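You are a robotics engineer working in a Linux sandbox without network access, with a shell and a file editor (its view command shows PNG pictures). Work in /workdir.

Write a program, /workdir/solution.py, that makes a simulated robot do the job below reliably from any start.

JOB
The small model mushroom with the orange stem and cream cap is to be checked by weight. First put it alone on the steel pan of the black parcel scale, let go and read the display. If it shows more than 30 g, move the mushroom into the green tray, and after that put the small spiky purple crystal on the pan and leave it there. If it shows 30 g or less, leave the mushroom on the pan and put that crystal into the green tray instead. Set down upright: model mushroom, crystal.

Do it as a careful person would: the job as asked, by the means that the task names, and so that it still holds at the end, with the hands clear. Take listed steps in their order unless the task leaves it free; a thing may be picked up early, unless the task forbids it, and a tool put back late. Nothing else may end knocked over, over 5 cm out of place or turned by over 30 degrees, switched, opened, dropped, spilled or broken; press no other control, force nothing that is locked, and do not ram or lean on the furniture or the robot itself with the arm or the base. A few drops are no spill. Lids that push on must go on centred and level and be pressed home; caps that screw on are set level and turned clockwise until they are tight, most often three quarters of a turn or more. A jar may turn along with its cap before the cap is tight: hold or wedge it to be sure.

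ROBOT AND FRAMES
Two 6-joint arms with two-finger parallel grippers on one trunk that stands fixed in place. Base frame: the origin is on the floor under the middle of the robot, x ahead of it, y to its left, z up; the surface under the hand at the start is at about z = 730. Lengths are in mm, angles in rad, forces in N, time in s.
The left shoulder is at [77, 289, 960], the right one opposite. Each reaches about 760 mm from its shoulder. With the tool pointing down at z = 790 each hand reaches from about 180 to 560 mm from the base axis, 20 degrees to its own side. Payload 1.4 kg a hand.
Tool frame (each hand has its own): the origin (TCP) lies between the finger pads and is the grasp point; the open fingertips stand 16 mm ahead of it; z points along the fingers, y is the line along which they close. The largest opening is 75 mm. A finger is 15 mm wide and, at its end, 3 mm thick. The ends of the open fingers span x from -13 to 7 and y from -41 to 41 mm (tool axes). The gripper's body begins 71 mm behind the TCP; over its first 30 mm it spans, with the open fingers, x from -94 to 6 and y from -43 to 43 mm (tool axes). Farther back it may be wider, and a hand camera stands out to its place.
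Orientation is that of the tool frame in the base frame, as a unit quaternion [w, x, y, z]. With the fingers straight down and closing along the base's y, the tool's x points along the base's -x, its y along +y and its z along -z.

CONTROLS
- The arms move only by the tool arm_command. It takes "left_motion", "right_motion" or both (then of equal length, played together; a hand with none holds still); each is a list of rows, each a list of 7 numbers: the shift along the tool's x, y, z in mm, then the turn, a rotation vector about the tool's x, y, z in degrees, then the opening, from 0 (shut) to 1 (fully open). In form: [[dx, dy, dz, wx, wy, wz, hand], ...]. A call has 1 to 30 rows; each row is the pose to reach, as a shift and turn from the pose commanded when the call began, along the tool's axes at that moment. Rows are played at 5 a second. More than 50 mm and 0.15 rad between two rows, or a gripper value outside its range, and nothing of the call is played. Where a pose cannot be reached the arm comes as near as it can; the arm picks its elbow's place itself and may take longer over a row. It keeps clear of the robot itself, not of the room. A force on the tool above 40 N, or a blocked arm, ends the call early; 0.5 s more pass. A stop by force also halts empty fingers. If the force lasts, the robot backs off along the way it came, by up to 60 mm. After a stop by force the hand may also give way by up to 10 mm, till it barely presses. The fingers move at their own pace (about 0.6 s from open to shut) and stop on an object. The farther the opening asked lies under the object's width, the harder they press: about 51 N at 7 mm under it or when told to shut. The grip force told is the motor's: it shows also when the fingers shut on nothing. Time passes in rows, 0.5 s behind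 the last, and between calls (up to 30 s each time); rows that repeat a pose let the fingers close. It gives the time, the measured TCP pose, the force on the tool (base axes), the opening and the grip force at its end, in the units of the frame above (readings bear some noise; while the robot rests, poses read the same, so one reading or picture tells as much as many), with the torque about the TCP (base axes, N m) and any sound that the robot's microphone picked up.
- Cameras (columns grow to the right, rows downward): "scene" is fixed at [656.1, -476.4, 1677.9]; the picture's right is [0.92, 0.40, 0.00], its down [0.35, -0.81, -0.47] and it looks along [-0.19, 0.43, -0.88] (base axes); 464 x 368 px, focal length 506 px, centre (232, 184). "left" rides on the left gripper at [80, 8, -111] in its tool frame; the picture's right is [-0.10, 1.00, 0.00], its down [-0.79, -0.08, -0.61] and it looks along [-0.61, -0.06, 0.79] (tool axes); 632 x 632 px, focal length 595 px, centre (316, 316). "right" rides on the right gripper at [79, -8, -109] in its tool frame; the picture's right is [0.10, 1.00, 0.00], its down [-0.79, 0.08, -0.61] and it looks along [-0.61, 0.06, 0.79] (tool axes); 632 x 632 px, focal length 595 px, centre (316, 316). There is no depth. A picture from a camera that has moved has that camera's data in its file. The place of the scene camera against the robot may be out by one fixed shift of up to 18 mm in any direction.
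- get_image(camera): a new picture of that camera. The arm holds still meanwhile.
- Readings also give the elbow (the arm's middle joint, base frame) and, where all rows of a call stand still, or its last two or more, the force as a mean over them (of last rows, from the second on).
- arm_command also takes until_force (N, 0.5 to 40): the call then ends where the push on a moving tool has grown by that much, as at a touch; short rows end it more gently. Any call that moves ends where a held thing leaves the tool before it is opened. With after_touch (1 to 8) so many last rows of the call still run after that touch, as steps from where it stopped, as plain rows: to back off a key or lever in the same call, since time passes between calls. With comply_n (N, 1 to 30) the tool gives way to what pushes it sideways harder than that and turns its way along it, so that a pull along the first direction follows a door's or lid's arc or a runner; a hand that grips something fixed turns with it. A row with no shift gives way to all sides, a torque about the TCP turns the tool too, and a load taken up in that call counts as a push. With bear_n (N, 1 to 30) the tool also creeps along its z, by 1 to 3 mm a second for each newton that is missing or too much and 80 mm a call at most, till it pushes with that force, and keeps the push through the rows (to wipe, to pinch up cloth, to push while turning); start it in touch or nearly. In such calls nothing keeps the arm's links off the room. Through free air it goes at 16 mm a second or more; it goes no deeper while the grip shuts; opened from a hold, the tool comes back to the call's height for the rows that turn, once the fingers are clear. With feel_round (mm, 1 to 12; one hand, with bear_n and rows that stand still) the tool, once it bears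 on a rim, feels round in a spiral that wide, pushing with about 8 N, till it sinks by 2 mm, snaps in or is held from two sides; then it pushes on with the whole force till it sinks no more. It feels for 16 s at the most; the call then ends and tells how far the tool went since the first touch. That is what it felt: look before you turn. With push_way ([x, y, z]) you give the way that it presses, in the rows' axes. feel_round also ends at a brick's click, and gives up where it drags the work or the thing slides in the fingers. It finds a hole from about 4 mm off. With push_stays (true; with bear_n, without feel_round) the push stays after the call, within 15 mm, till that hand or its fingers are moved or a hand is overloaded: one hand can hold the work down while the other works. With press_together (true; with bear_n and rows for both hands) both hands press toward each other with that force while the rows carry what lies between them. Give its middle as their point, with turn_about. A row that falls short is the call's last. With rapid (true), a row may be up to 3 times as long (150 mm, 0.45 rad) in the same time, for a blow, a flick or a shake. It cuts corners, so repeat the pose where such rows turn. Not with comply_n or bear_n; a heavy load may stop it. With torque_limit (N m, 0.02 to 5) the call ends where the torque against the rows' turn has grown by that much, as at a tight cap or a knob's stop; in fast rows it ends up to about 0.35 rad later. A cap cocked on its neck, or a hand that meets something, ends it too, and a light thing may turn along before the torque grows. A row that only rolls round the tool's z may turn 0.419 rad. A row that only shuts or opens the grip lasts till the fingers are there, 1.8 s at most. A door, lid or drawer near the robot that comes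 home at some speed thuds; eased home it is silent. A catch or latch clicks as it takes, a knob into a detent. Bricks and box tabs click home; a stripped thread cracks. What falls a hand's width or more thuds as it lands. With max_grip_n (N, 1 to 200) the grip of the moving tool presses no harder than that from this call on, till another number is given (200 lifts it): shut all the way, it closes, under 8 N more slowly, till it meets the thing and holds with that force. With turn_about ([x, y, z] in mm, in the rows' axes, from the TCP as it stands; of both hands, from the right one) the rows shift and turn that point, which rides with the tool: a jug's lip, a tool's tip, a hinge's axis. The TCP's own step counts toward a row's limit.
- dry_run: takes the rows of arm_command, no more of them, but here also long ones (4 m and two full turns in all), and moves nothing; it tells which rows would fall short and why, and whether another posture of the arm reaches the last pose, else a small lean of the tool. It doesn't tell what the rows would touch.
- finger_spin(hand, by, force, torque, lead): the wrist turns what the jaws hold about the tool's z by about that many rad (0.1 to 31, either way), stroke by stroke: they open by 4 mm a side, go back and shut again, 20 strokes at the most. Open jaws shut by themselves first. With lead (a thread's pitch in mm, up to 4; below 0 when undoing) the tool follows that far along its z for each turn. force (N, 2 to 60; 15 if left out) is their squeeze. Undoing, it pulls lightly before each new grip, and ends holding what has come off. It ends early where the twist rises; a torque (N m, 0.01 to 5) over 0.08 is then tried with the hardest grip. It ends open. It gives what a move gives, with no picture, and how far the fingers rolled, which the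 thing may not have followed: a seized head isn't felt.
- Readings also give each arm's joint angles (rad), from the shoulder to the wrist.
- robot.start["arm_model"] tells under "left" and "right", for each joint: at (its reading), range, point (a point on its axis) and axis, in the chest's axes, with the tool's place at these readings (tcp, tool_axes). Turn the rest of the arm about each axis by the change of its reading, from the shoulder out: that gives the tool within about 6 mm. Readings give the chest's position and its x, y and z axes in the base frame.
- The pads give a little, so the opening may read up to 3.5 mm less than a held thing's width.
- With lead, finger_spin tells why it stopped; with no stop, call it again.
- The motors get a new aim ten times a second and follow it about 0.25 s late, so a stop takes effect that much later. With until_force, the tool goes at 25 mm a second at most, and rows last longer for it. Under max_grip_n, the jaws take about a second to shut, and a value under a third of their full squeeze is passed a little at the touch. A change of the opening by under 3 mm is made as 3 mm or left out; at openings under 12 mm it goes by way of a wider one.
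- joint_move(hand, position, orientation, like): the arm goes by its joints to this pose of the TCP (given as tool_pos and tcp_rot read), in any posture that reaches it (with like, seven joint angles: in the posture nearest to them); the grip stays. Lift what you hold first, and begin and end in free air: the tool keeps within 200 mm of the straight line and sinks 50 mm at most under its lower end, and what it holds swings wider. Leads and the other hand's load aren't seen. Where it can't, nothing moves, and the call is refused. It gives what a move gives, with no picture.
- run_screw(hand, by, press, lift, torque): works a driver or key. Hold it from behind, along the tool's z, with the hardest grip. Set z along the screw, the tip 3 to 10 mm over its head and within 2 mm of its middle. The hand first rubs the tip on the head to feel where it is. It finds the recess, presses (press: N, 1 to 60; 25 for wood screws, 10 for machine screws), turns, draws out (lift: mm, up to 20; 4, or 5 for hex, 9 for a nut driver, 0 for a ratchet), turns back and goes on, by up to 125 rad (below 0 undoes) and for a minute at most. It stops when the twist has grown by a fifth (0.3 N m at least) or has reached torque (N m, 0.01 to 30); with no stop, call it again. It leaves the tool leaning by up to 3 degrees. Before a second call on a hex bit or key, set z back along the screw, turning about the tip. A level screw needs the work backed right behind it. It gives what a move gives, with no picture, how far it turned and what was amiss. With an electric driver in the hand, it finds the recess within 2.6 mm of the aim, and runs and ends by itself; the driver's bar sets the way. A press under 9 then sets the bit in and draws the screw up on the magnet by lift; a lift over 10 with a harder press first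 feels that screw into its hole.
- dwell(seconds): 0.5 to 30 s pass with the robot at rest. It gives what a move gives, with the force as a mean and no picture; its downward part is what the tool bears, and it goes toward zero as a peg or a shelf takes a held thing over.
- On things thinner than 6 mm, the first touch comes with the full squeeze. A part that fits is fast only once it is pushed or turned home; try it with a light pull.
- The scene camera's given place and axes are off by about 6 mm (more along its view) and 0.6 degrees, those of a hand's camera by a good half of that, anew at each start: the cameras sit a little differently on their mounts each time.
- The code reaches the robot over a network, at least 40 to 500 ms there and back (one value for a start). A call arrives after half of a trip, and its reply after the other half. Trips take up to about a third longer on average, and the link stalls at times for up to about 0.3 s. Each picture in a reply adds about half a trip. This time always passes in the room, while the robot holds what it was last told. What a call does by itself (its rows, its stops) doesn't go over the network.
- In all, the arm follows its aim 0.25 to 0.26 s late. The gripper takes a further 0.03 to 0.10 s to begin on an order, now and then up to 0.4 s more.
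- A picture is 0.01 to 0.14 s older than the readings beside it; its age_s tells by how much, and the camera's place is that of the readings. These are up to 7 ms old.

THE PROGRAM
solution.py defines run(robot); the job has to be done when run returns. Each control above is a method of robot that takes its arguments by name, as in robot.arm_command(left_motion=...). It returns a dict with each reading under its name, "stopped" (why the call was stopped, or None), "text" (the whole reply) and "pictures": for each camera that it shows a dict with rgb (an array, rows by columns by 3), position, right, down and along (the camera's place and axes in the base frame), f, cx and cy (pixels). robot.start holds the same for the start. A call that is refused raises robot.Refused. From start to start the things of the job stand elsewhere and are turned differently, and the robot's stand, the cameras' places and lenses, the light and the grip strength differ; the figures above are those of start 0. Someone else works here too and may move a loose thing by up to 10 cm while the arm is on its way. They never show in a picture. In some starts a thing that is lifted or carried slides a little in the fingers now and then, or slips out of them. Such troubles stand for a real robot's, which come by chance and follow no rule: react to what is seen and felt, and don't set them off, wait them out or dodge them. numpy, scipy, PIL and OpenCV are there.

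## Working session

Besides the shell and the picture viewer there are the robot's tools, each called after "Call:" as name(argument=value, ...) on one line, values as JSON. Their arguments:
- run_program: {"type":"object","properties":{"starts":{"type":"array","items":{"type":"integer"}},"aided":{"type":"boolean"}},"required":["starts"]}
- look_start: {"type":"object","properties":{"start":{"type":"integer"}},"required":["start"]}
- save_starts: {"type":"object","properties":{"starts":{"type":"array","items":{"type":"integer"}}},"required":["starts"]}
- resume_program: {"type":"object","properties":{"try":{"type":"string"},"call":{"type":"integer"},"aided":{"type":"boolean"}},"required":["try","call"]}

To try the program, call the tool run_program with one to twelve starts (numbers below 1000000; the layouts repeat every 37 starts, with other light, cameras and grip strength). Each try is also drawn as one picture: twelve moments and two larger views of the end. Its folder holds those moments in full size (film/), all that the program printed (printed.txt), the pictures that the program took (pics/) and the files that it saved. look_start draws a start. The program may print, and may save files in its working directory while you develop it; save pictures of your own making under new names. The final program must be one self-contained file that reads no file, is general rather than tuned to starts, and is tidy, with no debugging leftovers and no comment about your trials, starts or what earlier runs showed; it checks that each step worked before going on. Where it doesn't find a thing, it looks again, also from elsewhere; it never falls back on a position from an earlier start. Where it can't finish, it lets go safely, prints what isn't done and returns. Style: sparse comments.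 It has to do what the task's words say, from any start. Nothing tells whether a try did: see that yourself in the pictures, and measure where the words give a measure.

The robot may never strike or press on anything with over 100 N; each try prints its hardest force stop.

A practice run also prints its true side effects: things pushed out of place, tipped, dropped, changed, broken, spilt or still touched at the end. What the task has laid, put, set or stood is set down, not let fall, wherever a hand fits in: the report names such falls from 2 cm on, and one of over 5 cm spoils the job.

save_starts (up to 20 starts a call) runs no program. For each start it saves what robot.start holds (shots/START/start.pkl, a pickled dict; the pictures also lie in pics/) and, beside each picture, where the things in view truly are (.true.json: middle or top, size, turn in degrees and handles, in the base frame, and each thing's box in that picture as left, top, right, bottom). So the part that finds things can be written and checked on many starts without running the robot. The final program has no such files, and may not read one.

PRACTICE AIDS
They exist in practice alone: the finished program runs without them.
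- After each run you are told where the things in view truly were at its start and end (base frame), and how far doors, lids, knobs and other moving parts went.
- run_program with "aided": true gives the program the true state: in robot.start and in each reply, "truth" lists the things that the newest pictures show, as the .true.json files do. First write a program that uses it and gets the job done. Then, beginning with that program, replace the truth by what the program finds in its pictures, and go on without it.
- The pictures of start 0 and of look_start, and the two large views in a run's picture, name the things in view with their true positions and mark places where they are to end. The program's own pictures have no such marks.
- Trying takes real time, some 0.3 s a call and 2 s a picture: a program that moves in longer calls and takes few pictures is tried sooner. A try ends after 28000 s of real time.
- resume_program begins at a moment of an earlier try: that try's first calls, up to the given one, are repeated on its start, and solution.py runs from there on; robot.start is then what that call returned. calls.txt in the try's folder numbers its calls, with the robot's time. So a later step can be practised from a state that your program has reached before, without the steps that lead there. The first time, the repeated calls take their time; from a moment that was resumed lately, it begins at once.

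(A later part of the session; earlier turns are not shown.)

```bash
cd /workdir; cat src/4_job.py
```

```text
# ---------------------------------------------------------------- choosing grips

LEANS = np.radians(np.arange(-120, 151, 5))
Move = namedtuple("Move", "arm pick drop target")


def grips(arm, kind, pose, first, skew):
    """For each lean of the fingers against the thing's axis: the cost and state of the best grip."""
    opening = kind.opening if first else min(kind.opening, AJAR)
    if stands(pose):
        headings = arm.bearing(pose.foot) + np.radians(np.arange(-100, 101, 12.5))
        ways = [(heading, 0, skew, 0) for heading in headings]
    else:
        heading, slope = np.arctan2(pose.axis[1], pose.axis[0]), angle(pose.axis, UP)
        dodges = list(product((0, -0.2, 0.2), (0, 4, 8, 12)) if first else product([0], (0, 7)))
        ends = (wrap(heading - skew), -slope), (wrap(heading + np.pi + skew), slope)
        ways = [(*end, *dodge) for end in ends for dodge in dodges]
    headings, offsets, banks, lifts = np.array(ways).T
    states = np.zeros((len(LEANS), len(ways), 6))
    states[..., 3], states[..., 4], states[..., 5] = headings, banks, LEANS[:, None] + offsets
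    states = moved(seated(kind, pose, states), np.outer(lifts, UP))
    usable = (states[..., 5] > -0.85) & (states[..., 5] < 1.06)
    tried, above = states[usable], stand_off(kind, states[usable])
    costs = np.full(usable.shape, np.inf)
    costs[usable] = (arm.cost(tried, kind, opening) + 0.5 * arm.cost(above, kind, opening)
                     + sum(np.clip(3 - span(tried, failed) / 50, 0, 2) for failed in arm.room.failed_grips))
    if first and stands(pose):
        costs[usable] += np.maximum(arm.blindness(tried, kind), arm.blindness(above, kind))
    costs += ((states[..., 5] - 0.45) / 0.6) ** 2 + ((banks - skew * stands(pose)) / 0.12) ** 2 + (lifts / 7) ** 2
    return costs.min(axis=1), states[np.arange(len(LEANS)), costs.argmin(axis=1)]


def best_skew(arms, kind, pose):
    """How far askew to take the thing, where the fingers can't be brought to close square to its axis."""
    def cost(skew):
        return min(grips(arm, kind, pose, True, skew)[0].min() for arm in arms) + reluctance * abs(skew)

    reluctance, steps = (20, 2) if kind is MUSHROOM and stands(pose) else (50, 3)
    return 0 if cost(0) < 8 else min(0.25 * np.arange(-steps, steps + 1), key=cost)


def cheapest_move(arms, kind, poses, end_costs):
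    """Cost and first move of the cheapest series of moves from the first pose to one with a finite end cost."""
    def pairings(skew):
        options = [[grips(arm, kind, pose, i == 0, skew) for arm in arms] for i, pose in enumerate(poses)]
        costs = np.array([[cost for cost, _ in row] for row in options])
        return options, costs[:, None] + costs[None, :]

    first_skew = best_skew(arms, kind, poses[0])
    options, pairs = pairings(first_skew)
    if first_skew:
        pairs[1:] = pairings(0)[1][1:]
    reached, previous = dijkstra(pairs.min(axis=(2, 3)) + REGRIP_COST, indices=0, return_predecessors=True)
    step = np.argmin(reached + end_costs)
    total = reached[step] + end_costs[step]
    if not np.isfinite(total):
        return total, None
    while previous[step] != 0:
        step = previous[step]
    side, lean = np.unravel_index(pairs[0, step].argmin(), pairs.shape[2:])
    return total, Move(arms[side], options[0][side][1][lean], options[step][side][1][lean], poses[step])


def nearest(points, target, count):
    return points[np.argsort(norm((points - target)[:, :2], axis=1))[:count]]


def plan(arms, room, kind, spots):
    """The next move toward one of the spots, by way of free places on the table where one grip won't do."""
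    poses = [room.poses[kind]] + [Pose(point, UP) for point, _ in spots]
    end_costs = [np.inf] + [cost for _, cost in spots]
    total, move = cheapest_move(arms, kind, poses, end_costs)
    if total > 2.5 * REGRIP_COST:
        points = room.free_points(kind)
        stops = [Pose(point, UP) for point in nearest(points, np.zeros(3), 30)]
        if not stands(poses[0]):
            middles = np.vstack([nearest(points, arm.chain.base + [300, 0, 0], 12)[::2] for arm in arms])
            stops += [Pose(middle, UP) for middle in middles]
            stops += [resting(kind, middle - kind.height / 2 * axis * [1, 1, 0], axis)
                      for middle in middles for axis in lying_axes(kind, 12)]
        total, move = cheapest_move(arms, kind, poses + stops, end_costs + [np.inf] * len(stops))
    if total > 90:
        raise Trouble(f"there is no safe way to move the {kind.name}")
    return move


# ---------------------------------------------------------------- the job

class Job:
    def __init__(self, robot):
        self.robot = robot
        self.room = Room()
        self.arms = [Arm(robot, side, self.room) for side in ("left", "right")]
        self.overviews = []
        self.fallen = set()
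        self.alarmed = False
        self.to_do = ["weighing the mushroom", "putting the mushroom and the crystal where the weight says"]

    def scene(self):
        return View(self.robot.get_image(camera="scene")["pictures"]["scene"])

    def park(self, but=None):
        for arm in self.arms:
            if arm is not but and span(arm.state, arm.home) > 60:
                arm.travel(arm.home)

    def go(self, arm, state):
        self.park(but=arm)
        arm.travel(state)

    def looks(self, arms, points, distance, elevation, each=4):
        """Pictures of the points from one place after another."""
        for arm in arms:
            for state in arm.viewpoints(points, distance, elevation)[:each]:
                try:
                    self.go(arm, state)
                except Trouble:
                    continue
                yield arm, arm.look()

    def nearest_first(self, point):
        return sorted(self.arms, key=lambda arm: norm(arm.chain.base - point) + 0.5 * norm(arm.point - point))

    # Finding things

    def survey(self):
        """Updates the places of the scale and the tray from the scene camera, with the arms out of its way."""
        room = self.room
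        for aside in ([0, 0, 0], [-90, 50, 0], [-40, 110, 40], [-20, -100, 0]):
            if any(aside):
                for arm in self.arms:
                    arm.follow([moved(arm.home, aside * np.sign(arm.home[:3]))], 36)
            view = self.scene()
            if room.scale is None or shifted(view, room.scale.to_room(SCALE_SHAPE), room.things(15)):
                room.scale = find_scale(view) or room.scale
            if room.tray is None or shifted(view, room.tray.to_room(TRAY_SHAPE), room.things(15), view.green):
                room.tray = find_tray(view) or room.tray
            if room.scale and room.tray:
                break
        return view

    def scout(self, arm):
        """Finds roughly, by hand camera, the scale or the tray that the scene camera does not show."""
        room, views = self.room, []
        for x, y, heading in (400, 220, 0), (400, 170, -0.6), (250, 170, -0.5), (250, 170, -0.1):
            arm.follow([np.array([x, y, OVERHEAD, heading, 0, 0.25])], 36)
            views.append(arm.look())
        near = np.array([550, 100, TABLE])
        dark = [(view, view.dark & view.table() & (view.margin() > 0), 1) for view in views]
        green = [(view, view.green, 1) for view in views]
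        scale = room.scale or find_outline(dark, SCALE_SHAPE, near, np.prod(SCALE_SIZE))
        room.tray = room.tray or find_outline(green, TRAY_SHAPE, near, np.prod(TRAY_SIZE))
        if scale is None or room.tray is None:
            raise Trouble("the scale and the tray were not both found")
        room.scale = room.scale or facing(views, scale)

    def candidates(self, view, kind):
        """Upright poses for what may be the thing in the scene picture."""
        room = self.room
        points = [view.on_plane(view.project(p), p[2] - TABLE + room.surface(p)) for p in spot(view, kind)]
        points = [p for p in points if min(norm((p - arm.chain.base)[:2]) for arm in self.arms) < 740]
        if room.ring is not None:
            points = [p for p in points if room.ring.beyond(p, (2 * RING_RADIUS - 60, RING_WIDTH)) > 0]
        return [Pose(room.under(p), UP) for p in points]

    def update(self, scene):
        """Updates the two things and the clutter from a scene picture; gives the things seen where they were."""
        poses, unmoved = self.room.poses, []
        for kind in (MUSHROOM, CRYSTAL):
            found = self.candidates(scene, kind)
            if found:
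                last = poses.setdefault(kind, found[0])
                off, pose = min(((norm((pose.foot - last.foot)[:2]), pose) for pose in found), key=lambda item: item[0])
                if off < 18:
                    unmoved.append(kind)
                elif off < 130:
                    poses[kind] = pose
        self.room.map_clutter([scene] + self.overviews)
        return unmoved

    def calibrate(self, arm, plays):
        """Finds how far the hand truly is from its readings, from the outlines of the scale and the tray."""
        for heading in (-0.25, 0.05, -0.5, 0.3, -0.1, 0.5, -0.35):
            if len(arm.tips) < 2:
                self.go(arm, np.array([290, 0.5 * arm.chain.base[1], OVERHEAD, heading, 0, 0.45]))
                arm.look()
        outlines = np.vstack([self.room.scale.to_room(SCALE_SHAPE), self.room.tray.to_room(TRAY_SHAPE[::3])])
        fits = 0
        for _ in self.looks([arm], outlines, 380, 0.85):
            fits += arm.align(plays)
            if fits == 2:
                break
        if fits == 0:
            raise Trouble(f"the {arm.side} camera did not find the scale")

    def look_round(self, arm, scene):
        """Takes pictures of the crowded side of the table, and finds the tall white ring in them."""
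        views = [(scene, scene.white & morph(scene.table(), cv2.MORPH_DILATE, 10), 1)]
        near = np.array([self.room.scale.x, arm.chain.base[1], TABLE])
        stations = [(290, -150, -0.45, 0.3), (285, -475, 0.4, 0.3),
                    (340, -130, -0.7, 0.45), (260, -330, 0, 0.3), (300, -520, 0.5, 0.5)]
        for x, y, heading, tilt in stations:
            arm.travel(np.array([x, y, OVERHEAD + 10, heading, 0, tilt]))
            view = arm.look()
            self.overviews.append(view)
            views.append((view, view.white & (view.margin() > -120), 0.5))
            if len(self.overviews) > 1:
                self.room.ring = find_outline(views, RING_SHAPE, near, 600)
                if self.room.ring is not None:
                    return

    def prepare(self):
        left, right = self.arms
        for arm in self.arms:
            arm.follow([np.r_[arm.state[:2], OVERHEAD, arm.state[3], 0, 0.35], arm.home], 36)
            arm.look()
        scene = self.survey()
        plays = (0 if self.room.scale else 25, 3 if self.room.tray else 25)
        if not (self.room.scale and self.room.tray):
            self.scout(left)
        self.calibrate(left, plays)
        self.calibrate(right, plays)
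        self.look_round(right, scene)
        self.update(scene)
        self.room.unknown_below = TABLE

    def measure(self, view, kind, expected, within):
        """Pose of the thing resting near the expected one, by its size and by the surface under it."""
        found = []
        slack = 0.08 if stands(expected) else 0.25
        for score, pose in sightings(view, kind, expected, within, slack, [UP, *lying_axes(kind, 12)]):
            axis = settled_axis(kind, pose)
            sight = unit(pose.foot - view.position)
            distance = norm(pose.foot - view.position)
            depth_spread, height_spread = 0.02 * distance + distance ** 2 / (900 * kind.radius), 3 + 0.015 * distance
            spread = np.hypot(sight[2] * depth_spread, height_spread)
            floating = (pose.foot - resting(kind, self.room.under(pose.foot), axis).foot)[2]
            point = grip_point(kind, pose) - sight * floating * sight[2] * (depth_spread / spread) ** 2
            score -= excess(abs(floating) / spread, 1.5, 3)
            if score > FAIR_FIT and norm(point - grip_point(kind, expected)) < within:
                found.append((score, Pose(point - kind.grip * axis, axis)))
        if not found:
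            return None
        self.room.poses[kind] = max(found, key=lambda item: item[0])[1]
        return self.room.poses[kind]

    def locate(self, kind, closely=False):
        """Finds the thing with the scene camera and, if in doubt, round its last place with the hand cameras."""
        self.park()
        scene = self.survey()
        last = self.room.poses.get(kind, Pose(self.room.scale.to_room([50, -220, TABLE]), UP))
        if kind in self.update(scene) and not closely:
            return
        upright = [pose.foot for pose in self.candidates(scene, kind)]
        patches = [np.r_[patch.mean(axis=0), TABLE] for patch in scene.footprints(getattr(scene, kind.colour), PAN + 10)
                   if 300 < cv2.contourArea(patch) < 1300 and np.ptp(patch, axis=0).max() < 58]
        blobs = nearest(np.reshape(upright + patches, (-1, 3)), last.foot, 2)
        close = norm((blobs - last.foot)[:, :2], axis=1) < 115
        around = last.foot + 110 * level(np.arange(6) * np.pi / 3)
        for point in [*blobs[close], last.foot, *blobs[~close], *around]:
            guess = self.room.poses[kind] = Pose(self.room.under(point), UP)
            for _, view in self.looks(self.nearest_first(point)[:1], kind.envelope(guess, 20), 330, 0.72, each=2):
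                if self.measure(view, kind, guess, 150) is not None:
                    self.room.map_clutter([scene] + self.overviews)
                    return
        self.room.poses[kind] = last
        raise Trouble(f"the {kind.name} was not found")

    # Handling things

    def aim_at(self, arm, kind, state, within):
        """The gripping state, moved to where the hand camera sees the thing now."""
        before, view = self.room.poses[kind], arm.look()
        if self.room.surface(before.foot) != TABLE and norm((state - arm.state)[:3]) > 30:
            arm.align()
        pose = self.measure(view, kind, before, 130)
        if pose is None or norm(grip_point(kind, pose) - grip_point(kind, before)) > within:
            raise Trouble(f"the {kind.name} is not where it was")
        if angle(pose.axis, before.axis) > 0.4:
            raise Turned
        twist = 0 if stands(pose) else swing(before.axis, pose.axis)[2]
        return state + seated(kind, pose, state + [0, 0, 0, twist, 0, 0]) - seated(kind, before, state)

    def check_other(self, arm, handled):
        """Makes sure, once for each move, that the other thing has not been moved while the arm was on its way."""
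        kind = CRYSTAL if handled is MUSHROOM else MUSHROOM
        pose = self.room.poses.get(kind)
        if pose is None or self.alarmed:
            return
        view = self.scene()
        top = view.purple if kind is CRYSTAL else (view.light > -0.4) & ~view.green
        if np.sum(top & view.covered([kind.envelope(pose, -8)])) < 5 and not arm.hides(view, grip_point(kind, pose)):
            self.alarmed = True
            raise Trouble(f"the {kind.name} is not where it was")

    def see_load(self, arm):
        """The pose of what lies between the fingers, in the tool's frame; seen end-on it can't be told."""
        kind, held, _ = arm.load
        if angle(arm.eye - grip_point(kind, held), held.axis) < 0.55:
            return None
        view = arm.look()
        turned = [frames(arm.state) @ turn([0, pitch, 0]) @ held.axis for pitch in (-0.7, -0.35, 0.35, 0.7)]
        seen = (arm.to_tool(pose) for _, pose in sightings(view, kind, arm.to_room(held), 40, 0.2, turned))
        return next((pose for pose in seen if norm(grip_point(kind, pose)) < 45), None)

    def check_hold(self, arm):
        kind = arm.load.kind
        if arm.width < kind.widths[0]:
            raise Trouble(f"the {kind.name} is not in the fingers")
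        seen = self.see_load(arm)
        if seen is not None:
            arm.load = arm.load._replace(pose=Pose(seen.foot, arm.load.bias @ seen.axis))

    def viewing_tilt(self, arm, kind, state):
        """The tilt to look with before a grip. A lying thing is best seen from above."""
        if stands(self.room.poses[kind]):
            return state[5]
        tilts = np.linspace(state[5], 0, 6)
        costs = arm.cost(stand_off(kind, np.array([np.r_[state[:5], tilt] for tilt in tilts])), kind)
        return tilts[np.argmin(costs + (tilts / 0.25) ** 2)]

    def pick(self, arm, kind, state):
        tilt = self.viewing_tilt(arm, kind, state)
        self.go(arm, stand_off(kind, np.r_[state[:5], tilt]))
        arm.opening = kind.opening
        for _ in range(3):
            state = self.aim_at(arm, kind, state, 35)
            above = stand_off(kind, np.r_[state[:5], tilt])
            if norm((above - arm.state)[:3]) < 5 and abs(arm.width - kind.opening) < 4:
                break
            arm.follow([above], 14)
            arm.settle(above, 3)
        if abs(tilt - state[5]) > 0.01:
            arm.follow([stand_off(kind, state)], 20)
            arm.settle(stand_off(kind, state), 3)
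        pose = self.room.poses[kind]
        screened = arm.sights(state, kind)[1].min() < 18 or self.room.surface(pose.foot) == TRAY_FLOOR
        in_plain_view = stands(pose) and not screened
        arm.follow([moved(state, 6 * UP)], 14)
        for _ in range(4):
            if in_plain_view:
                state = self.aim_at(arm, kind, state, 15)
            if norm((state - arm.state)[:3]) < 3:
                break
            arm.settle(state, 2)
        if norm((state - arm.state)[:3]) > 7:
            raise Trouble(f"the fingers did not get round the {kind.name}")
        self.check_other(arm, kind)
        pose = self.room.poses[kind]
        arm.load = Load(kind, arm.to_tool(pose), np.eye(3))
        seen = self.see_load(arm) if in_plain_view else None
        if seen is not None:
            # The thing is known to stand level on the surface, which shows the hand's remaining error.
            arm.load = arm.load._replace(bias=turn(swing(seen.axis, arm.load.pose.axis)))
            arm.correct_height(self.room.surface(pose.foot) - pose.foot[2])
        arm.grip(0)
        if not kind.widths[0] < arm.width < kind.widths[1]:
            arm.load = None
            arm.grip(kind.opening)
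            raise Trouble(f"the fingers did not close on the {kind.name}")
        lifted = moved(arm.state, self.room.hover(pose.foot))
        arm.follow([lifted], 12)
        arm.settle(lifted, 11)
        self.check_hold(arm)
        x, _, z = grip_point(kind, arm.load.pose)
        if kind is MUSHROOM and stands(pose) and (x > 7 or z > 13):
            raise Trouble(f"the {kind.name} slid to the edge of the pads")

    def setting_state(self, arm, state, target):
        """A state near this one that puts the load, as it now sits in the fingers, into the target pose."""
        held = arm.load.pose
        correction = swing(frames(state) @ held.axis, target.axis)
        options = list(product((0, -0.2, 0.2, -0.4, 0.4) if stands(target) else (0,), (1, 0.8, 0.6, 0.3, 0)))
        rots = [turn(twist * UP) @ turn(share * correction) @ frames(state) for twist, share in options]
        states = np.array([state_of(target.foot - rot @ held.foot, rot) for rot in rots])
        flaws = [(twist / 0.2) ** 2 + ((1 - share) * norm(correction) / 0.04) ** 2 for twist, share in options]
        return states[np.argmin(arm.cost(states) + flaws)]

    def place(self, arm, state, target, watch=False):
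        room, kind = self.room, arm.load.kind
        rise = room.hover(target.foot)
        # The wrist gives way outward at the touch, so the aim lies a little short.
        target = target._replace(foot=target.foot - 5 * level(arm.bearing(target.foot)))
        state = self.setting_state(arm, state, target)
        arm.travel(moved(state, rise))
        for _ in range(3):
            self.check_hold(arm)
            if room.surface(target.foot) == TRAY_FLOOR:
                arm.align()
            state = self.setting_state(arm, state, target)
            if span(arm.state, moved(state, rise)) < 7:
                break
            arm.settle(moved(state, rise), 3)
        if watch:
            view, load = self.scene(), [kind.envelope(Pose(target.foot + rise, UP), 18)] + room.things(15)
            if (shifted(view, room.tray.to_room(TRAY_SHAPE), load, view.green)
                    or shifted(view, room.scale.to_room(SCALE_SHAPE), load)):
                raise Trouble("the tray or the scale is not where it was")
        arm.follow([moved(state, 11 * UP)], 8)
        self.check_hold(arm)
        arm.touch_down(state[:3] - 22 * UP)
        room.poses[kind] = Pose(arm.to_room(arm.load.pose).foot, target.axis)
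        self.release(arm, kind)

    def release(self, arm, kind):
        arm.load = None
        arm.grip(min(arm.width + 9, OPEN))
        between_walls = self.room.surface(arm.state[:3]) == TRAY_FLOOR
        arm.grip(min(kind.opening - 9 * between_walls, AJAR))
        self.withdraw(arm, kind)
        arm.opening = OPEN

    def withdraw(self, arm, kind):
        over_rim = moved(arm.state, UP * max(TRAY_RIM + 20 - arm.state[2], 0))
        arm.follow([over_rim, stand_off(kind, arm.state)], 14)

    def back_off(self, arm, kind, move, origin):
        """After trouble: puts back what is still held and takes the hand up."""
        clear = CARRY + kind.height
        if arm.load is None:
            self.room.failed_grips.append(move.pick)
            clear = move.pick[2] + kind.rise - 15
        elif arm.still_holds():
            self.place(arm, move.pick, resting(kind, self.room.under(origin.foot), origin.axis))
            return
        else:
            self.fallen.add(kind)
            self.room.poses[kind] = Pose(self.room.under(arm.state[:3]), UP)
        arm.load = None
        if arm.state[2] < clear:
            self.withdraw(arm, kind)
        arm.grip(OPEN)

    def move(self, kind, goal):
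        self.room.ground(kind)
        move = plan(self.arms, self.room, kind, self.room.spots(goal))
        try:
            self.pick(move.arm, kind, move.pick)
            self.place(move.arm, move.drop, move.target, watch=True)
        except Trouble as trouble:
            self.back_off(move.arm, kind, move, self.room.poses[kind])
            if isinstance(trouble, Turned):
                return
            raise
        self.fallen.discard(kind)
        self.alarmed = False
        if self.measure(move.arm.look(), kind, self.room.poses[kind], 60) is None:
            raise Trouble(f"the {kind.name} is not where it was set down")

    def bring(self, kind, goal):
        """Moves the thing until it is seen to stand at the goal."""
        in_doubt = False
        for _ in range(8):
            try:
                self.locate(kind, closely=in_doubt)
                for _ in range(4):
                    if self.room.stands_on(kind, goal) and kind not in self.fallen:
                        return
                    self.move(kind, goal)
            except Trouble as trouble:
                print(f"Trying again: {trouble}.")
                self.let_go()
            in_doubt = True
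        raise Trouble(f"the {kind.name} could not be brought to the {goal}")

    def let_go(self):
        """Sets down whatever a hand still holds, right where it is."""
        for arm in self.arms:
            if arm.load is not None:
                with suppress(Trouble):
                    if arm.still_holds():
                        arm.touch_down(np.r_[arm.state[:2], TABLE])
                self.release(arm, arm.load.kind)

    def read_display(self):
        """The grams shown, once two views agree on them."""
        scale = self.room.scale
        window = scale.to_room(slab((44, 84), 8, PAN) + [DISPLAY_MIDDLE, 0, 0])
        readings = []
        for arm, view in self.looks(self.arms, window, 270, 1.08):
            arm.align()
            face = display_face(view, scale)
            grams = None if face is None else read_face(face)
            if grams is not None:
                if any(abs(grams - other) <= 1 and (grams > LIMIT_G) == (other > LIMIT_G) for other in readings):
                    return grams
                readings.append(grams)
        return None

    def weigh(self):
        for _ in range(3):
            self.bring(MUSHROOM, "pan")
            grams = self.read_display()
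            self.locate(MUSHROOM)
            alone = CRYSTAL not in self.room.poses or self.room.surface(self.room.poses[CRYSTAL].foot) != PAN
            if grams and alone and self.room.stands_on(MUSHROOM, "pan"):
                return grams
        raise Trouble("no weight was read with the mushroom alone on the pan")

    def work(self):
        self.prepare()
        grams = self.weigh()
        print(f"The display shows {grams} g.")
        goals = [(MUSHROOM, "tray"), (CRYSTAL, "pan")] if grams > LIMIT_G else [(MUSHROOM, "pan"), (CRYSTAL, "tray")]
        self.to_do = [f"standing the {kind.name} on the {goal}" for kind, goal in goals] + ["the last check"]
        for kind, goal in goals:
            self.bring(kind, goal)
            self.to_do.pop(0)
        for kind, goal in goals:
            self.bring(kind, goal)
        self.park()


def run(robot):
    job = Job(robot)
    try:
        job.work()
        print("Done.")
    except Exception as trouble:
        for step in (job.let_go, job.park):
            with suppress(Exception):
                step()
        print(f"Stopped: {trouble}. Not done: {'; '.join(job.to_do)}.")
```

View /workdir/runs/058_start414/film.png

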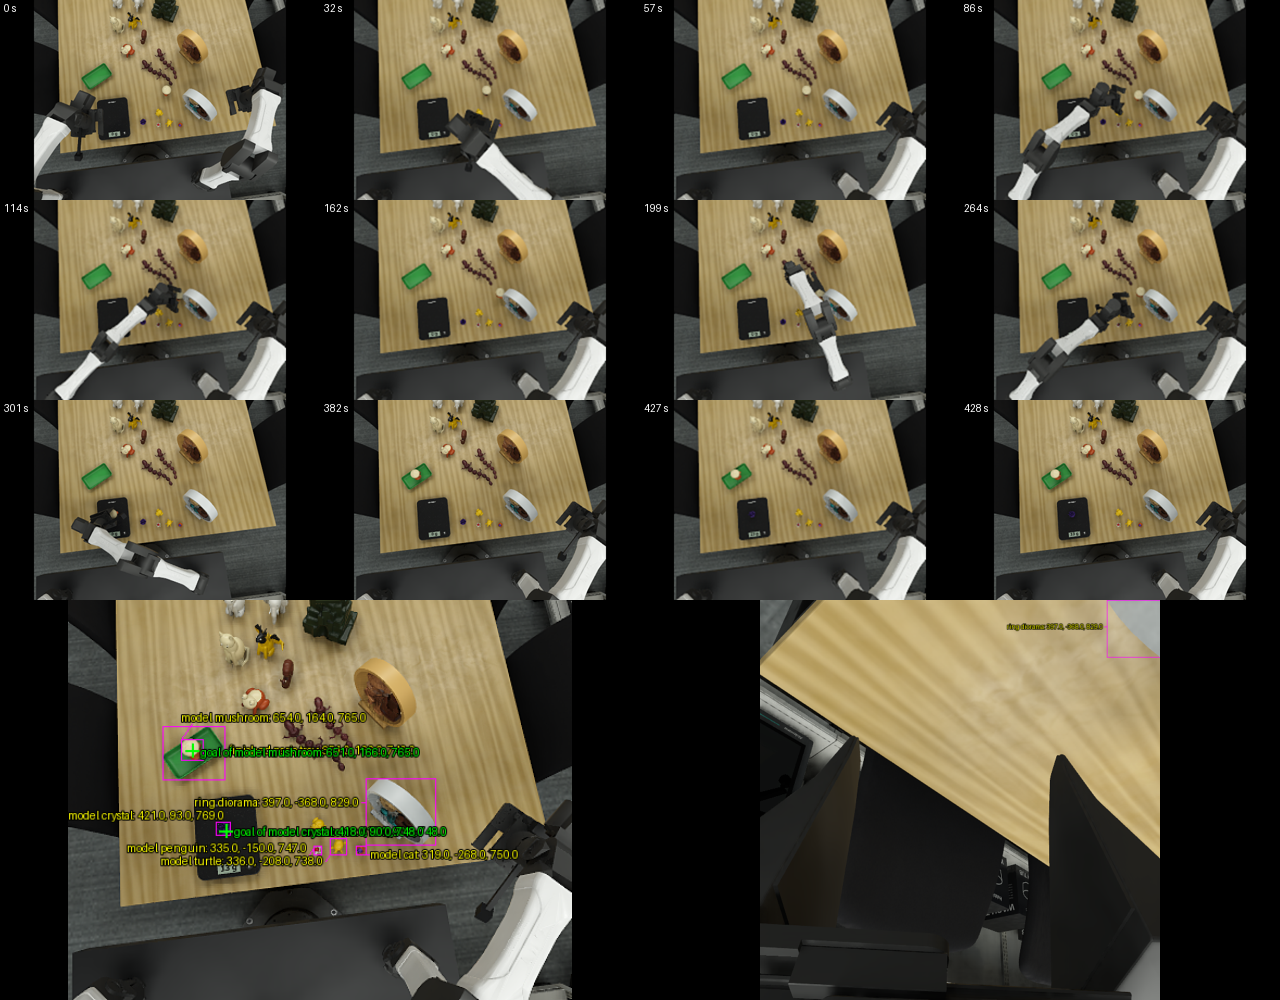

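```bash
cd /workdir; P=runs/058_start414/pics; python3 dev/m.py /tmp/m414.png 4 400 $P/045_scene.png $P/059_left.png $P/061_left.png $P/067_left.png $P/073_left.png $P/079_left.png $P/090_scene.png $P/096_left.png $P/099_left.png $P/102_left.png $P/047_right.png $P/054_right.png; cat src/3_arm.py
```

```text
# ---------------------------------------------------------------- the room

class Room:
    """Where things stand, and what it costs to come near them."""

    CELL = 4
    GRID = np.moveaxis(np.mgrid[150:1000:CELL, -700:500:CELL, TABLE + 20:TABLE + 21], 0, -1)[:, :, 0]

    def __init__(self):
        self.scale = self.tray = self.ring = None
        self.poses = {}
        self.layers = []
        self.failed_grips = []
        self.inland = None
        self.unknown_below = TABLE + 210

    def things(self, spare):
        return [kind.envelope(pose, spare) for kind, pose in self.poses.items()]

    def map_clutter(self, views):
        """Maps the other things on the table; each cell is judged by the first view that shows it."""
        taken = np.zeros(self.GRID.shape[:2], bool)
        known = [self.scale.to_room(SCALE_SHAPE), self.tray.to_room(TRAY_SHAPE), *self.things(6)]
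        for view in reversed(views):
            bulk = view.blank()
            cv2.fillPoly(bulk, contours(view.grey, (70 * view.f / (view.position[2] - TABLE)) ** 2), 1)
            hidden = morph(view.covered(known) | (bulk > 0) | ~view.table(), cv2.MORPH_DILATE, 3)
            pixels = view.project(self.GRID)
            shown = sample(~hidden, pixels) > 0.5
            taken[shown] = sample(morph(~view.wood & ~hidden, cv2.MORPH_OPEN, 1), pixels)[shown] > 0.5
        taken = morph(taken, cv2.MORPH_OPEN, 1)
        bulky = morph(morph(taken, cv2.MORPH_CLOSE, 2), cv2.MORPH_OPEN, 7)
        self.layers = [(self.CELL * ndimage.distance_transform_edt(~cells), TABLE + height)
                       for cells, height in ((taken, 42), (bulky, 90)) if cells.any()]
        self.inland = morph(sample(views[0].table(), views[0].project(self.GRID)) > 0.5, cv2.MORPH_ERODE, 15)

    def free_points(self, kind):
        """Points of the table where the thing may be left for a moment."""
        points = self.GRID[::8, ::8][self.inland[::8, ::8]] * [1, 1, 0] + TABLE * UP
        points = points[self.risk((points + 45 * UP)[:, None], 38, kind) < 0.3]
        return points[(self.scale.beyond(points, SCALE_SIZE) > 50) & (self.tray.beyond(points, TRAY_SIZE) > 50)]

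    def surface(self, point):
        if self.scale.beyond(point, SCALE_SIZE) < 0:
            return PAN
        return TRAY_FLOOR if self.tray.beyond(point, TRAY_SIZE) < 0 else TABLE

    def under(self, point):
        return np.r_[point[:2], self.surface(point)]

    def ground(self, kind):
        """Takes a small error out of the thing's height."""
        foot, axis = self.poses[kind]
        pose = resting(kind, self.under(foot), axis)
        if norm(pose.foot - foot) < 9:
            self.poses[kind] = pose

    def hover(self, point):
        """How far a thing is held over this point after lifting it and before setting it down."""
        return UP * (38 if self.surface(point) == TRAY_FLOOR else 26)

    def stands_on(self, kind, goal):
        pose = self.poses[kind]
        if goal == "pan":
            return stands(pose) and self.scale.beyond(pose.foot - PAN_MIDDLE * level(self.scale.yaw), PAN_SIZE) < -22
        return stands(pose) and self.tray.beyond(pose.foot, TRAY_SIZE) < -8

    def spots(self, goal):
        """Points to set a thing down on, each with a cost."""
        if goal == "pan":
            return [(self.scale.to_room([PAN_MIDDLE + x, y, PAN]), np.hypot(x, y) / 50)
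                    for x, y in product((-25, 0, 25), repeat=2)]
        return [(self.tray.to_room([x, 0, TRAY_FLOOR]), (x / 25) ** 2) for x in (-40, -30, -15, 0, 15, 30, 40)]

    def risk(self, centres, radii, skip=None):
        """Cost of a body of spheres being here; skip is the thing being handled."""
        def block(aside, top, *limits):
            return crowding(clearance(aside, z - top) - radii, *limits)

        z = centres[..., 2]
        risk = crowding(z - self.unknown_below - radii, (7, 4), (2, 1.2))
        risk += block(self.scale.beyond(centres, SCALE_SIZE), PAN, (9, 4), (2, 1.2))
        risk += block(norm((centres - self.scale.to_room(TARE_BUTTON))[..., :2], axis=-1) - 14, PAN + 12, (14, 6))
        risk += block(abs(self.tray.beyond(centres, TRAY_SIZE) + 2) - 2, TRAY_RIM, (12, 6), (2, 1.2))
        cells = np.moveaxis((centres - self.GRID[0, 0])[..., :2] / self.CELL, -1, 0)
        for distances, top in self.layers:
            risk += block(ndimage.map_coordinates(distances, cells, order=1, mode="nearest"), top, (18, 9))
        risk += crowding(self.thing_gaps(centres, skip) - radii, (24, 6))
        return risk + crowding(self.ring_gaps(centres) - radii, (35, 12), (17, 4))

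    def thing_gaps(self, points, skip):
        """Distances of the points from the mushroom and the crystal, but for the one to skip."""
        gaps = np.full(points.shape[:-1], np.inf)
        for kind, pose in self.poses.items():
            if kind is not skip:
                off = points - pose.foot - pose.axis * kind.height / 2
                aside = norm(off[..., :2], axis=-1) - kind.radius * (1 if stands(pose) else 1.5)
                gaps = np.minimum(gaps, clearance(aside, off[..., 2] - kind.height / 2))
        return gaps

    def ring_gaps(self, points):
        """Distances of the points from the tall ring and its base."""
        if self.ring is None:
            return np.full(points.shape[:-1], np.inf)
        along, across, z = np.moveaxis(self.ring.to_own(points), -1, 0)
        radial = np.hypot(along, np.maximum(z - RING_MIDDLE, -65)) - RING_RADIUS
        return clearance(abs(across) - RING_WIDTH / 2 - 3, radial)


# ---------------------------------------------------------------- the arms

class Chain:
    """Closed-form kinematics; joints: yaw, shoulder, elbow, pitch, swing, roll."""

    USED = [0, 1, 3, 4, 5, 6]

    def __init__(self, model, chest):
        points = np.array(model["point"])[self.USED] + chest
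        axes = np.array(model["axis"])[self.USED]
        tcp = np.array(model["tcp"]) + chest
        rot = Rotation.from_matrix(np.array(model["tool_axes"]).T).as_matrix()
        wrist = points[4] - axes[4] * ((points[4] - points[3]) @ axes[4])
        self.base = np.r_[points[0, :2], points[1, 2]]
        self.offset = norm(points[1] - self.base)
        self.lengths = norm(np.diff([*points[1:4], wrist], axis=0), axis=1)
        self.tool = (tcp - wrist) @ rot
        q = self.solve(tcp, rot)
        side = level(q[0] + np.pi / 2)
        sign = np.sign(np.sum(axes * [UP, -side, side, side, np.cross(wrist - points[3], side), rot[:, 2]], axis=1))
        travel = (np.array(model["range"]) - np.array(model["at"])[:, None])[self.USED]
        self.low, self.high = np.sort(q[:, None] + sign[:, None] * travel).T

    def solve(self, point, rot):
        """Joint angles for tool poses; the elbow's is negative where a pose is out of reach."""
        upper, fore, neck = self.lengths
        wrist = point - rot @ self.tool - self.base
        yaw = np.arctan2(wrist[..., 1], wrist[..., 0])
        out, along = level(yaw), rot[..., 2]
        sideways = np.arcsin(np.clip(np.sum(along * level(yaw + np.pi / 2), -1), -1, 1))
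        dip = np.arctan2(np.sum(along * out, -1), -along[..., 2]) - np.pi / 2
        r = np.sum(wrist * out, -1) - self.offset - neck * np.cos(dip)
        h = wrist[..., 2] - neck * np.sin(dip)
        c = (r ** 2 + h ** 2 - upper ** 2 - fore ** 2) / (2 * upper * fore)
        elbow = np.arccos(np.clip(c, -1, 1)) - np.arccosh(np.maximum(c, 1))
        shoulder = np.arctan2(h, r) + np.arctan2(fore * np.sin(elbow), upper + fore * np.cos(elbow))
        back = np.sin(dip)[..., None] * out - np.cos(dip)[..., None] * UP
        roll = np.arctan2(-np.sum(rot[..., 1] * back, -1), np.sum(rot[..., 0] * back, -1))
        return np.stack([yaw, shoulder, elbow, shoulder - elbow - dip, sideways, roll], -1)

    def links(self, q):
        """Places of the elbow and the two wrist joints."""
        slopes = np.cumsum(q[..., 1:4] * [1, -1, -1], -1)[..., None]
        out = level(q[..., :1])
        steps = (np.cos(slopes) * out + np.sin(slopes) * UP) * self.lengths[:, None]
        return self.base + self.offset * out + np.cumsum(steps, -2)

    def pose(self, q):
        turns = [q[0], np.pi / 2 - q[1] + q[2] + q[3], -q[4]]
        rot = Rotation.from_euler("ZYX", turns).as_matrix() @ turn(q[5] * UP)
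        return self.links(q)[2] + rot @ self.tool, rot


class Arm:
    """One arm with its gripper and camera. States are in the room's frame, readings in the robot's."""

    # Errors of the readings: an offset of each joint and a shift of the whole arm.
    FIRST_DOUBT = np.diag([0.025, 0.025, 0.025, 0.06, 0.04, 0.05, 20, 14, 8]) ** 2
    FRESH_DOUBT = np.diag([0.002, 0.003, 0.003, 0.006, 0.005, 0.005, 2, 2, 2]) ** 2
    TIPS = np.array([[5.5, -39.3, 15.4], [5.5, 39.3, 15.4]])
    FRICTION_LAG = np.array([3, 11, 8, 5, 6, 5]) / 1000
    # The hand as spheres in the tool's frame: x, y, z, radius.
    BODY = [[x, y, -86, 23] for x in (-12, -44, -76) for y in (-32, 0, 32)] + [[-44, 0, -125, 44], [-50, 0, -186, 66]]
    BRACKET = [[50, 0, -125, 15], [20, 0, -130, 15]]
    FINGER = np.array([[2.5, 2, 13, 3], [-10, 2, 13, 3], [-4, 2, 5, 7], [-5, 3, -8, 9], [-8, 5, -29, 14],
                       [-5, 14, -56, 14], [-30, 9, -58, 18], [-58, 14, -65, 14], [-84, 14, -65, 15]])

    def __init__(self, robot, side, room):
        self.robot, self.side, self.room = robot, side, room
        self.chain = Chain(robot.start["arm_model"][side], np.array(robot.start["chest position"]))
        self.errors, self.doubt = np.zeros(9), self.FIRST_DOUBT
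        self.opening = OPEN
        self.load = None
        self.lags = np.array([self.FRICTION_LAG] * 2)
        self.take_readings(robot.start)
        self.reset_aim()
        self.view = View(robot.start["pictures"][side])
        self.eye, self.eye_rot = (self.view.position - self.point) @ self.rot, self.rot.T @ self.view.rot
        self.tips, self.tips_seen = {}, []
        self.note_tips()
        outward_heading = np.sign(self.chain.base[1]) * 0.75
        self.home = np.r_[(self.chain.base + 290 * level(outward_heading))[:2], OVERHEAD, outward_heading, 0, 0.35]

    def take_readings(self, reply):
        self.point = np.array(reply[f"{self.side}_tool_pos"], float)
        self.rot = Rotation.from_quat(np.roll(reply[f"{self.side}_tcp_rot"], -1)).as_matrix()
        self.width = reply[f"{self.side}_grip_width"]

    def reset_aim(self):
        self.aim = (self.point, self.rot)
        self.way = np.zeros(6)

    def true_pose(self, errors):
        point, rot = self.chain.pose(self.chain.solve(self.point, self.rot) + errors[:6])
        return point + errors[6:], rot

    @property
    def state(self):
        return state_of(*self.true_pose(self.errors))

    def to_tool(self, pose):
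        point, rot = self.true_pose(self.errors)
        return Pose((pose.foot - point) @ rot, pose.axis @ rot)

    def to_room(self, pose):
        point, rot = self.true_pose(self.errors)
        return Pose(point + rot @ pose.foot, rot @ pose.axis)

    def joints(self, states):
        return self.chain.solve(states[..., :3] - self.errors[6:], frames(states)) - self.errors[:6]

    def bearing(self, point):
        return np.arctan2(*(point - self.chain.base)[1::-1])

    # Moving

    def command(self, aims, **options):
        for first in range(0, len(aims), 30):
            point, rot = self.aim
            batch = aims[first:first + 30]
            rows = [np.r_[(p - point) @ rot, np.degrees(rotation_vector(rot.T @ r)), self.opening / OPEN].tolist()
                    for p, r in batch]
            try:
                reply = self.robot.arm_command(**{f"{self.side}_motion": rows}, **options)
            except self.robot.Refused as refusal:
                raise Trouble(f"a move of the {self.side} arm was refused: {refusal}") from None
            self.aim = batch[-1]
            self.take_readings(reply)
            if reply["stopped"]:
                self.reset_aim()
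                raise Trouble(f"the {self.side} arm stopped: {reply['stopped']}")
            if "out of reach" in reply["text"] or norm(self.aim[0] - self.point) > 45:
                self.halt(reply)
                raise Trouble(f"the {self.side} arm fell short")

    def halt(self, reply):
        """Makes the measured pose the commanded one, which a row that falls short leaves unknown."""
        position, orientation, like = (np.ravel(reply[f"{self.side}_{name}"]).tolist()
                                       for name in ("tool_pos", "tcp_rot", "joint angles"))
        self.reset_aim()
        with suppress(self.robot.Refused):
            reply = self.robot.joint_move(hand=self.side, position=position, orientation=orientation, like=like)
            self.take_readings(reply)

    def follow(self, waypoints, pace):
        """Moves through the states at pace mm a row, leading each joint by the lag that friction gives it."""
        path = [self.state]
        for goal in waypoints:
            path += list(np.linspace(path[-1], goal, int(span(path[-1], goal) / pace) + 2)[1:])
        start, *targets = self.joints(np.array(path))
        reached, aimed, aims = start, self.chain.solve(*self.aim), [self.aim]
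        lead = aimed - start
        for target in targets:
            step = target - reached
            moving = abs(step) > 0.0012
            way = np.where(moving, np.sign(step), self.way)
            lead = np.where(way == self.way, lead, 0.85 * way * np.where(way > 0, *self.lags))
            lead += (0.85 * way * self.FRICTION_LAG - lead) * min(1, 2 * abs(step).max())
            (p0, r0), (p1, r1) = aims[-1], self.chain.pose(target + lead)
            parts = int(max(norm(p1 - p0) / 46, norm(rotation_vector(r0.T @ r1)) / 0.14)) + 1
            aims += [self.chain.pose(q) for q in np.linspace(aimed, target + lead, parts + 1)[1:]]
            reached, aimed, self.way = np.where(moving, target, reached), target + lead, way
        self.command(aims[1:])
        end = self.joints(self.state)
        lag = np.clip(self.way * (aimed - end), 0, 2.5 * self.FRICTION_LAG)
        for lags, way in zip(self.lags, (1, -1)):
            np.copyto(lags, lag, where=(self.way == way) & (way * (end - start) > 0.002))

    def settle(self, goal, tolerance):
        for _ in range(4):
            bears_on_something = self.point[2] - self.aim[0][2] > 11 and goal[2] < self.state[2]
            if span(self.state, goal) < tolerance or bears_on_something:
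                break
            self.follow([goal], 12)

    def nudge(self, shift):
        self.command([(self.aim[0] + shift, self.aim[1])])

    def grip(self, opening):
        self.opening = opening
        try:
            self.command([self.aim] * 3, max_grip_n=GRIP_N)
        except Trouble:
            # A thing that settles between the fingers can end the call early.
            self.command([self.aim] * 3, max_grip_n=GRIP_N)

    def still_holds(self):
        self.grip(0)
        return self.width > self.load.kind.widths[0]

    def touch_down(self, lowest):
        """Lowers the hand toward the lowest point until it stops following, then takes the pressure off."""
        # A pressed wrist gives way outward, so each step draws in a little.
        step = -3 * UP - level(self.bearing(lowest))
        stalled = 0.0
        while stalled < 6.5:
            point = self.state[:3]
            if point[2] < lowest[2]:
                raise Trouble("nothing was felt under the load")
            self.nudge(step + np.clip(0.5 * (lowest - point), -2, 2) * [1, 1, 0])
            sunk = point[2] - self.state[2]
            stalled = stalled + 3 - max(sunk, 0) if sunk < 2 else 0.0
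        self.nudge(stalled * UP)

    # Planning

    def spheres(self, states, links, opening):
        """Centres and radii of spheres that stand for the camera, the hand, its load, the wrist and the forearm."""
        finger = self.FINGER + [0, opening / 2, 0, 0]
        camera = self.eye - 10 * self.eye_rot[:, 2]
        spheres = [[*camera, 27], self.BRACKET, self.BODY, finger, finger * [1, -1, 1, 1]]
        if self.load is not None:
            spheres.append(np.insert(self.load.kind.envelope(self.load.pose, -7), 3, 7, axis=1))
        spheres = np.vstack(spheres)
        hand = states[..., None, :3] + spheres[:, :3] @ np.swapaxes(frames(states), -1, -2)
        elbow, bend, wrist = np.moveaxis(links + self.errors[6:], -2, 0)
        ahead = np.cross(wrist - bend, np.cross(UP, bend - elbow))
        motor = wrist + 58 * ahead / norm(ahead, axis=-1, keepdims=True)
        forearm = np.stack([*np.linspace(elbow, bend, 5), motor], -2)
        return np.concatenate([hand, forearm], -2), np.r_[spheres[:, 3], [48] * 5, 38]

    def hides(self, view, point):
        centres, radii = self.spheres(self.state, self.chain.links(self.joints(self.state)), self.width)
        return np.any(norm(np.cross(centres - point, unit(view.position - point)), axis=1) < radii + 5)

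    def sights(self, states, kind):
        """Lines from the thing's foot to the camera, and how far the ring and the other thing are along them."""
        foot = self.room.poses[kind].foot
        lines = states[..., :3] + frames(states) @ self.eye - foot
        points = foot + np.linspace(0.1 * lines, 0.9 * lines, 10, axis=-2)
        return lines, np.minimum(self.room.ring_gaps(points), self.room.thing_gaps(points, kind))

    def blindness(self, states, kind):
        """Cost of the standing thing's foot being hidden from the camera, be it by its own cap."""
        lines, gaps = self.sights(states, kind)
        steep = excess(lines[..., 2] / norm(lines, axis=-1), 0.86, 0.015)
        return crowding(gaps, (15, 4)) + steep * (kind.cap is not None)

    def cost(self, states, skip=None, opening=None):
        """How near these states come to the joints' limits, the robot itself and the things in the room."""
        q = self.joints(states)
        links = self.chain.links(q)
        centres, radii = self.spheres(states, links, opening or self.width)
        risk = self.room.risk(centres, radii, skip if self.load is None else self.load.kind)
        upper_arm = np.linspace(self.chain.base, links[..., 0, :], 6, axis=-2) + self.errors[6:]
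        risk += crowding(norm(upper_arm - centres[..., :1, :], axis=-1), (100, 7))
        x, _, z = np.moveaxis(centres - self.errors[6:], -1, 0)
        risk += crowding(clearance(x - TRUNK_FRONT, z - TRUNK_TOP) - radii, (22, 3))
        risk += crowding(np.minimum(q - self.chain.low, self.chain.high - q), (0.2, 0.04))
        return risk + crowding(q[..., 2:3], (0.8, 0.3), (0.3, 0.05)) + 0.2 * np.sum(q[..., 4:] ** 2, axis=-1)

    def route(self, goal):
        """Two states on the way to the goal that keep the path clear and a load low."""
        start, rng = self.state, np.random.default_rng(0)

        def judge(vias):
            corners = np.concatenate([[[start]] * len(vias), vias, [[goal]] * len(vias)], axis=1)
            states = np.linspace(corners[:, :-1], corners[:, 1:], 16, axis=2)
            costs = self.cost(states)
            height = 0
            if self.load is not None:
                height = excess(states[..., 2] + frames(states)[..., 2, :] @ self.load.pose.foot, CARRY, 20)
            lengths = span(corners[:, :-1], corners[:, 1:])
            return np.sum((1 + 2.5 * costs + height).mean(axis=2) * lengths, axis=1), costs

        straight = np.linspace(start, goal, 4)[1:3]
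        vias = [straight] + [moved([start, goal], rise * UP) for rise in (30, 70, 140)]
        vias = np.array(vias + [moved([start, goal], np.outer(OVERHEAD - np.array([start[2], goal[2]]), UP))])
        for spread in (90, 70, 50, 30, 20, 10):
            scatter = spread * np.array([1, 1, 0.5, 0.005, 0, 0.001]) * rng.normal(size=(50, 2, 6))
            vias = np.concatenate([vias, vias[rng.integers(len(vias), size=50)] + scatter])
            vias = vias[np.argsort(judge(vias)[0])[:5]]
        costs = judge(vias[:1])[1].ravel()
        if costs.max() > max(costs[0], costs[-1]) + 12:
            raise Trouble(f"the {self.side} arm has no clear way")
        return [*vias[0], goal]

    def travel(self, goal):
        if span(self.state, goal) > 10:
            self.follow(self.route(goal), 36 if self.load is None else 20)

    def viewpoints(self, points, distance, elevation):
        """States from which the camera sees the points; the best come first and differ from each other."""
        middle = points.mean(axis=0)
        headings, tilts = np.arange(-1.2, 1.3, 0.3), np.arange(-0.3, 0.7, 0.15)
        stretches, rows = (0.85, 1, 1.2, 1.5, 1.9), (-0.38, -0.27, -0.1, 0.08)
        heading, tilt, stretch, row = np.array(list(product(headings, tilts, stretches, rows))).T
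        states = np.zeros((len(tilt), 6))
        states[:, 3], states[:, 5] = self.bearing(middle) + heading, tilt
        rot = frames(states)
        sight = np.einsum("nij,nj->ni", rot @ self.eye_rot, np.c_[0 * row, np.sin(row), np.cos(row)])
        eyes = middle - distance * stretch[:, None] * sight
        states[:, :3] = eyes - rot @ self.eye
        local = (points - eyes[:, None]) @ rot @ self.eye_rot
        pixels = self.view.f * local[..., :2] / np.maximum(local[..., 2:], 5) + self.view.centre
        hidden = np.clip((35 - unhidden(pixels)) / 60, 0, 1).mean(axis=1)
        costs = self.cost(states)
        flaws = 14 * hidden + 3 * abs(stretch - 1) + ((np.arcsin(-sight[:, 2]) - elevation) / 0.2) ** 2
        chosen = []
        for i in np.argsort(3 * costs + flaws):
            if len(chosen) < 4 and costs[i] < 3 and all(span(states[i], other) > 90 for other in chosen):
                chosen.append(states[i])
        return chosen

    # Seeing

    def note_tips(self):
        """Keeps the pixel of each open fingertip once two pictures agree on it."""
        for i, expected in enumerate(self.view.project(self.TIPS @ self.rot.T + self.point)):
            pixel = finger_tip(self.view, expected) if i not in self.tips and self.width > OPEN - 1.5 else None
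            if pixel is not None:
                if any(norm(pixel - other) < 2.5 for other in self.tips_seen):
                    self.tips[i] = pixel
                self.tips_seen.append(pixel)

    def true_eye(self):
        """Where the camera sits on the hand, judged by the fingertips."""
        if len(self.tips) < 2:
            return self.eye
        rays = self.view.ray([self.tips[0], self.tips[1]]) @ self.view.rot @ self.eye_rot.T
        depths = np.linalg.lstsq((rays * [[1], [-1]]).T, self.TIPS[0] - self.TIPS[1], rcond=None)[0]
        eye = (self.TIPS - rays * depths[:, None]).mean(axis=0)
        return eye if norm(eye - self.eye) < 13 else self.eye

    def look(self):
        self.view = View(self.robot.get_image(camera=self.side)["pictures"][self.side], self.view.reference)
        self.rot = self.view.rot @ self.eye_rot.T
        self.point = self.view.position - self.rot @ self.eye
        self.note_tips()
        return self.placed_view()

    def placed_view(self):
        eye, (point, rot) = self.true_eye(), self.true_pose(self.errors)
        self.view.position, self.view.rot = point + rot @ eye, rot @ self.eye_rot
        return self.view

    def sensitivity(self):
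        """The tool's shift and turn for each of the errors."""
        point, rot = self.true_pose(self.errors)
        poses = [self.true_pose(self.errors + step) for step in 1e-4 * np.eye(9)]
        return 1e4 * np.array([np.r_[p - point, rotation_vector(r @ rot.T)] for p, r in poses]).T

    def align(self, plays=(0, 0)):
        """Improves the errors from the scale and the tray in the last picture; tells whether they showed."""
        room, root = self.room, np.linalg.cholesky(self.doubt + self.FRESH_DOUBT)
        fit = register(self.view, self.state[:3], self.sensitivity() @ root, (room.scale, room.tray), plays)
        if fit is not None:
            self.errors, self.doubt = self.errors + root @ fit[0], root @ fit[1] @ root.T
            room.scale, room.tray = fit[2]
            self.placed_view()
        return fit is not None

    def correct_height(self, rise):
        slope, doubt = self.sensitivity()[2], self.doubt + self.FRESH_DOUBT
        gain = doubt @ slope / (slope @ doubt @ slope + 3)
        self.errors, self.doubt = self.errors + gain * rise, doubt - np.outer(gain, slope @ doubt)
```

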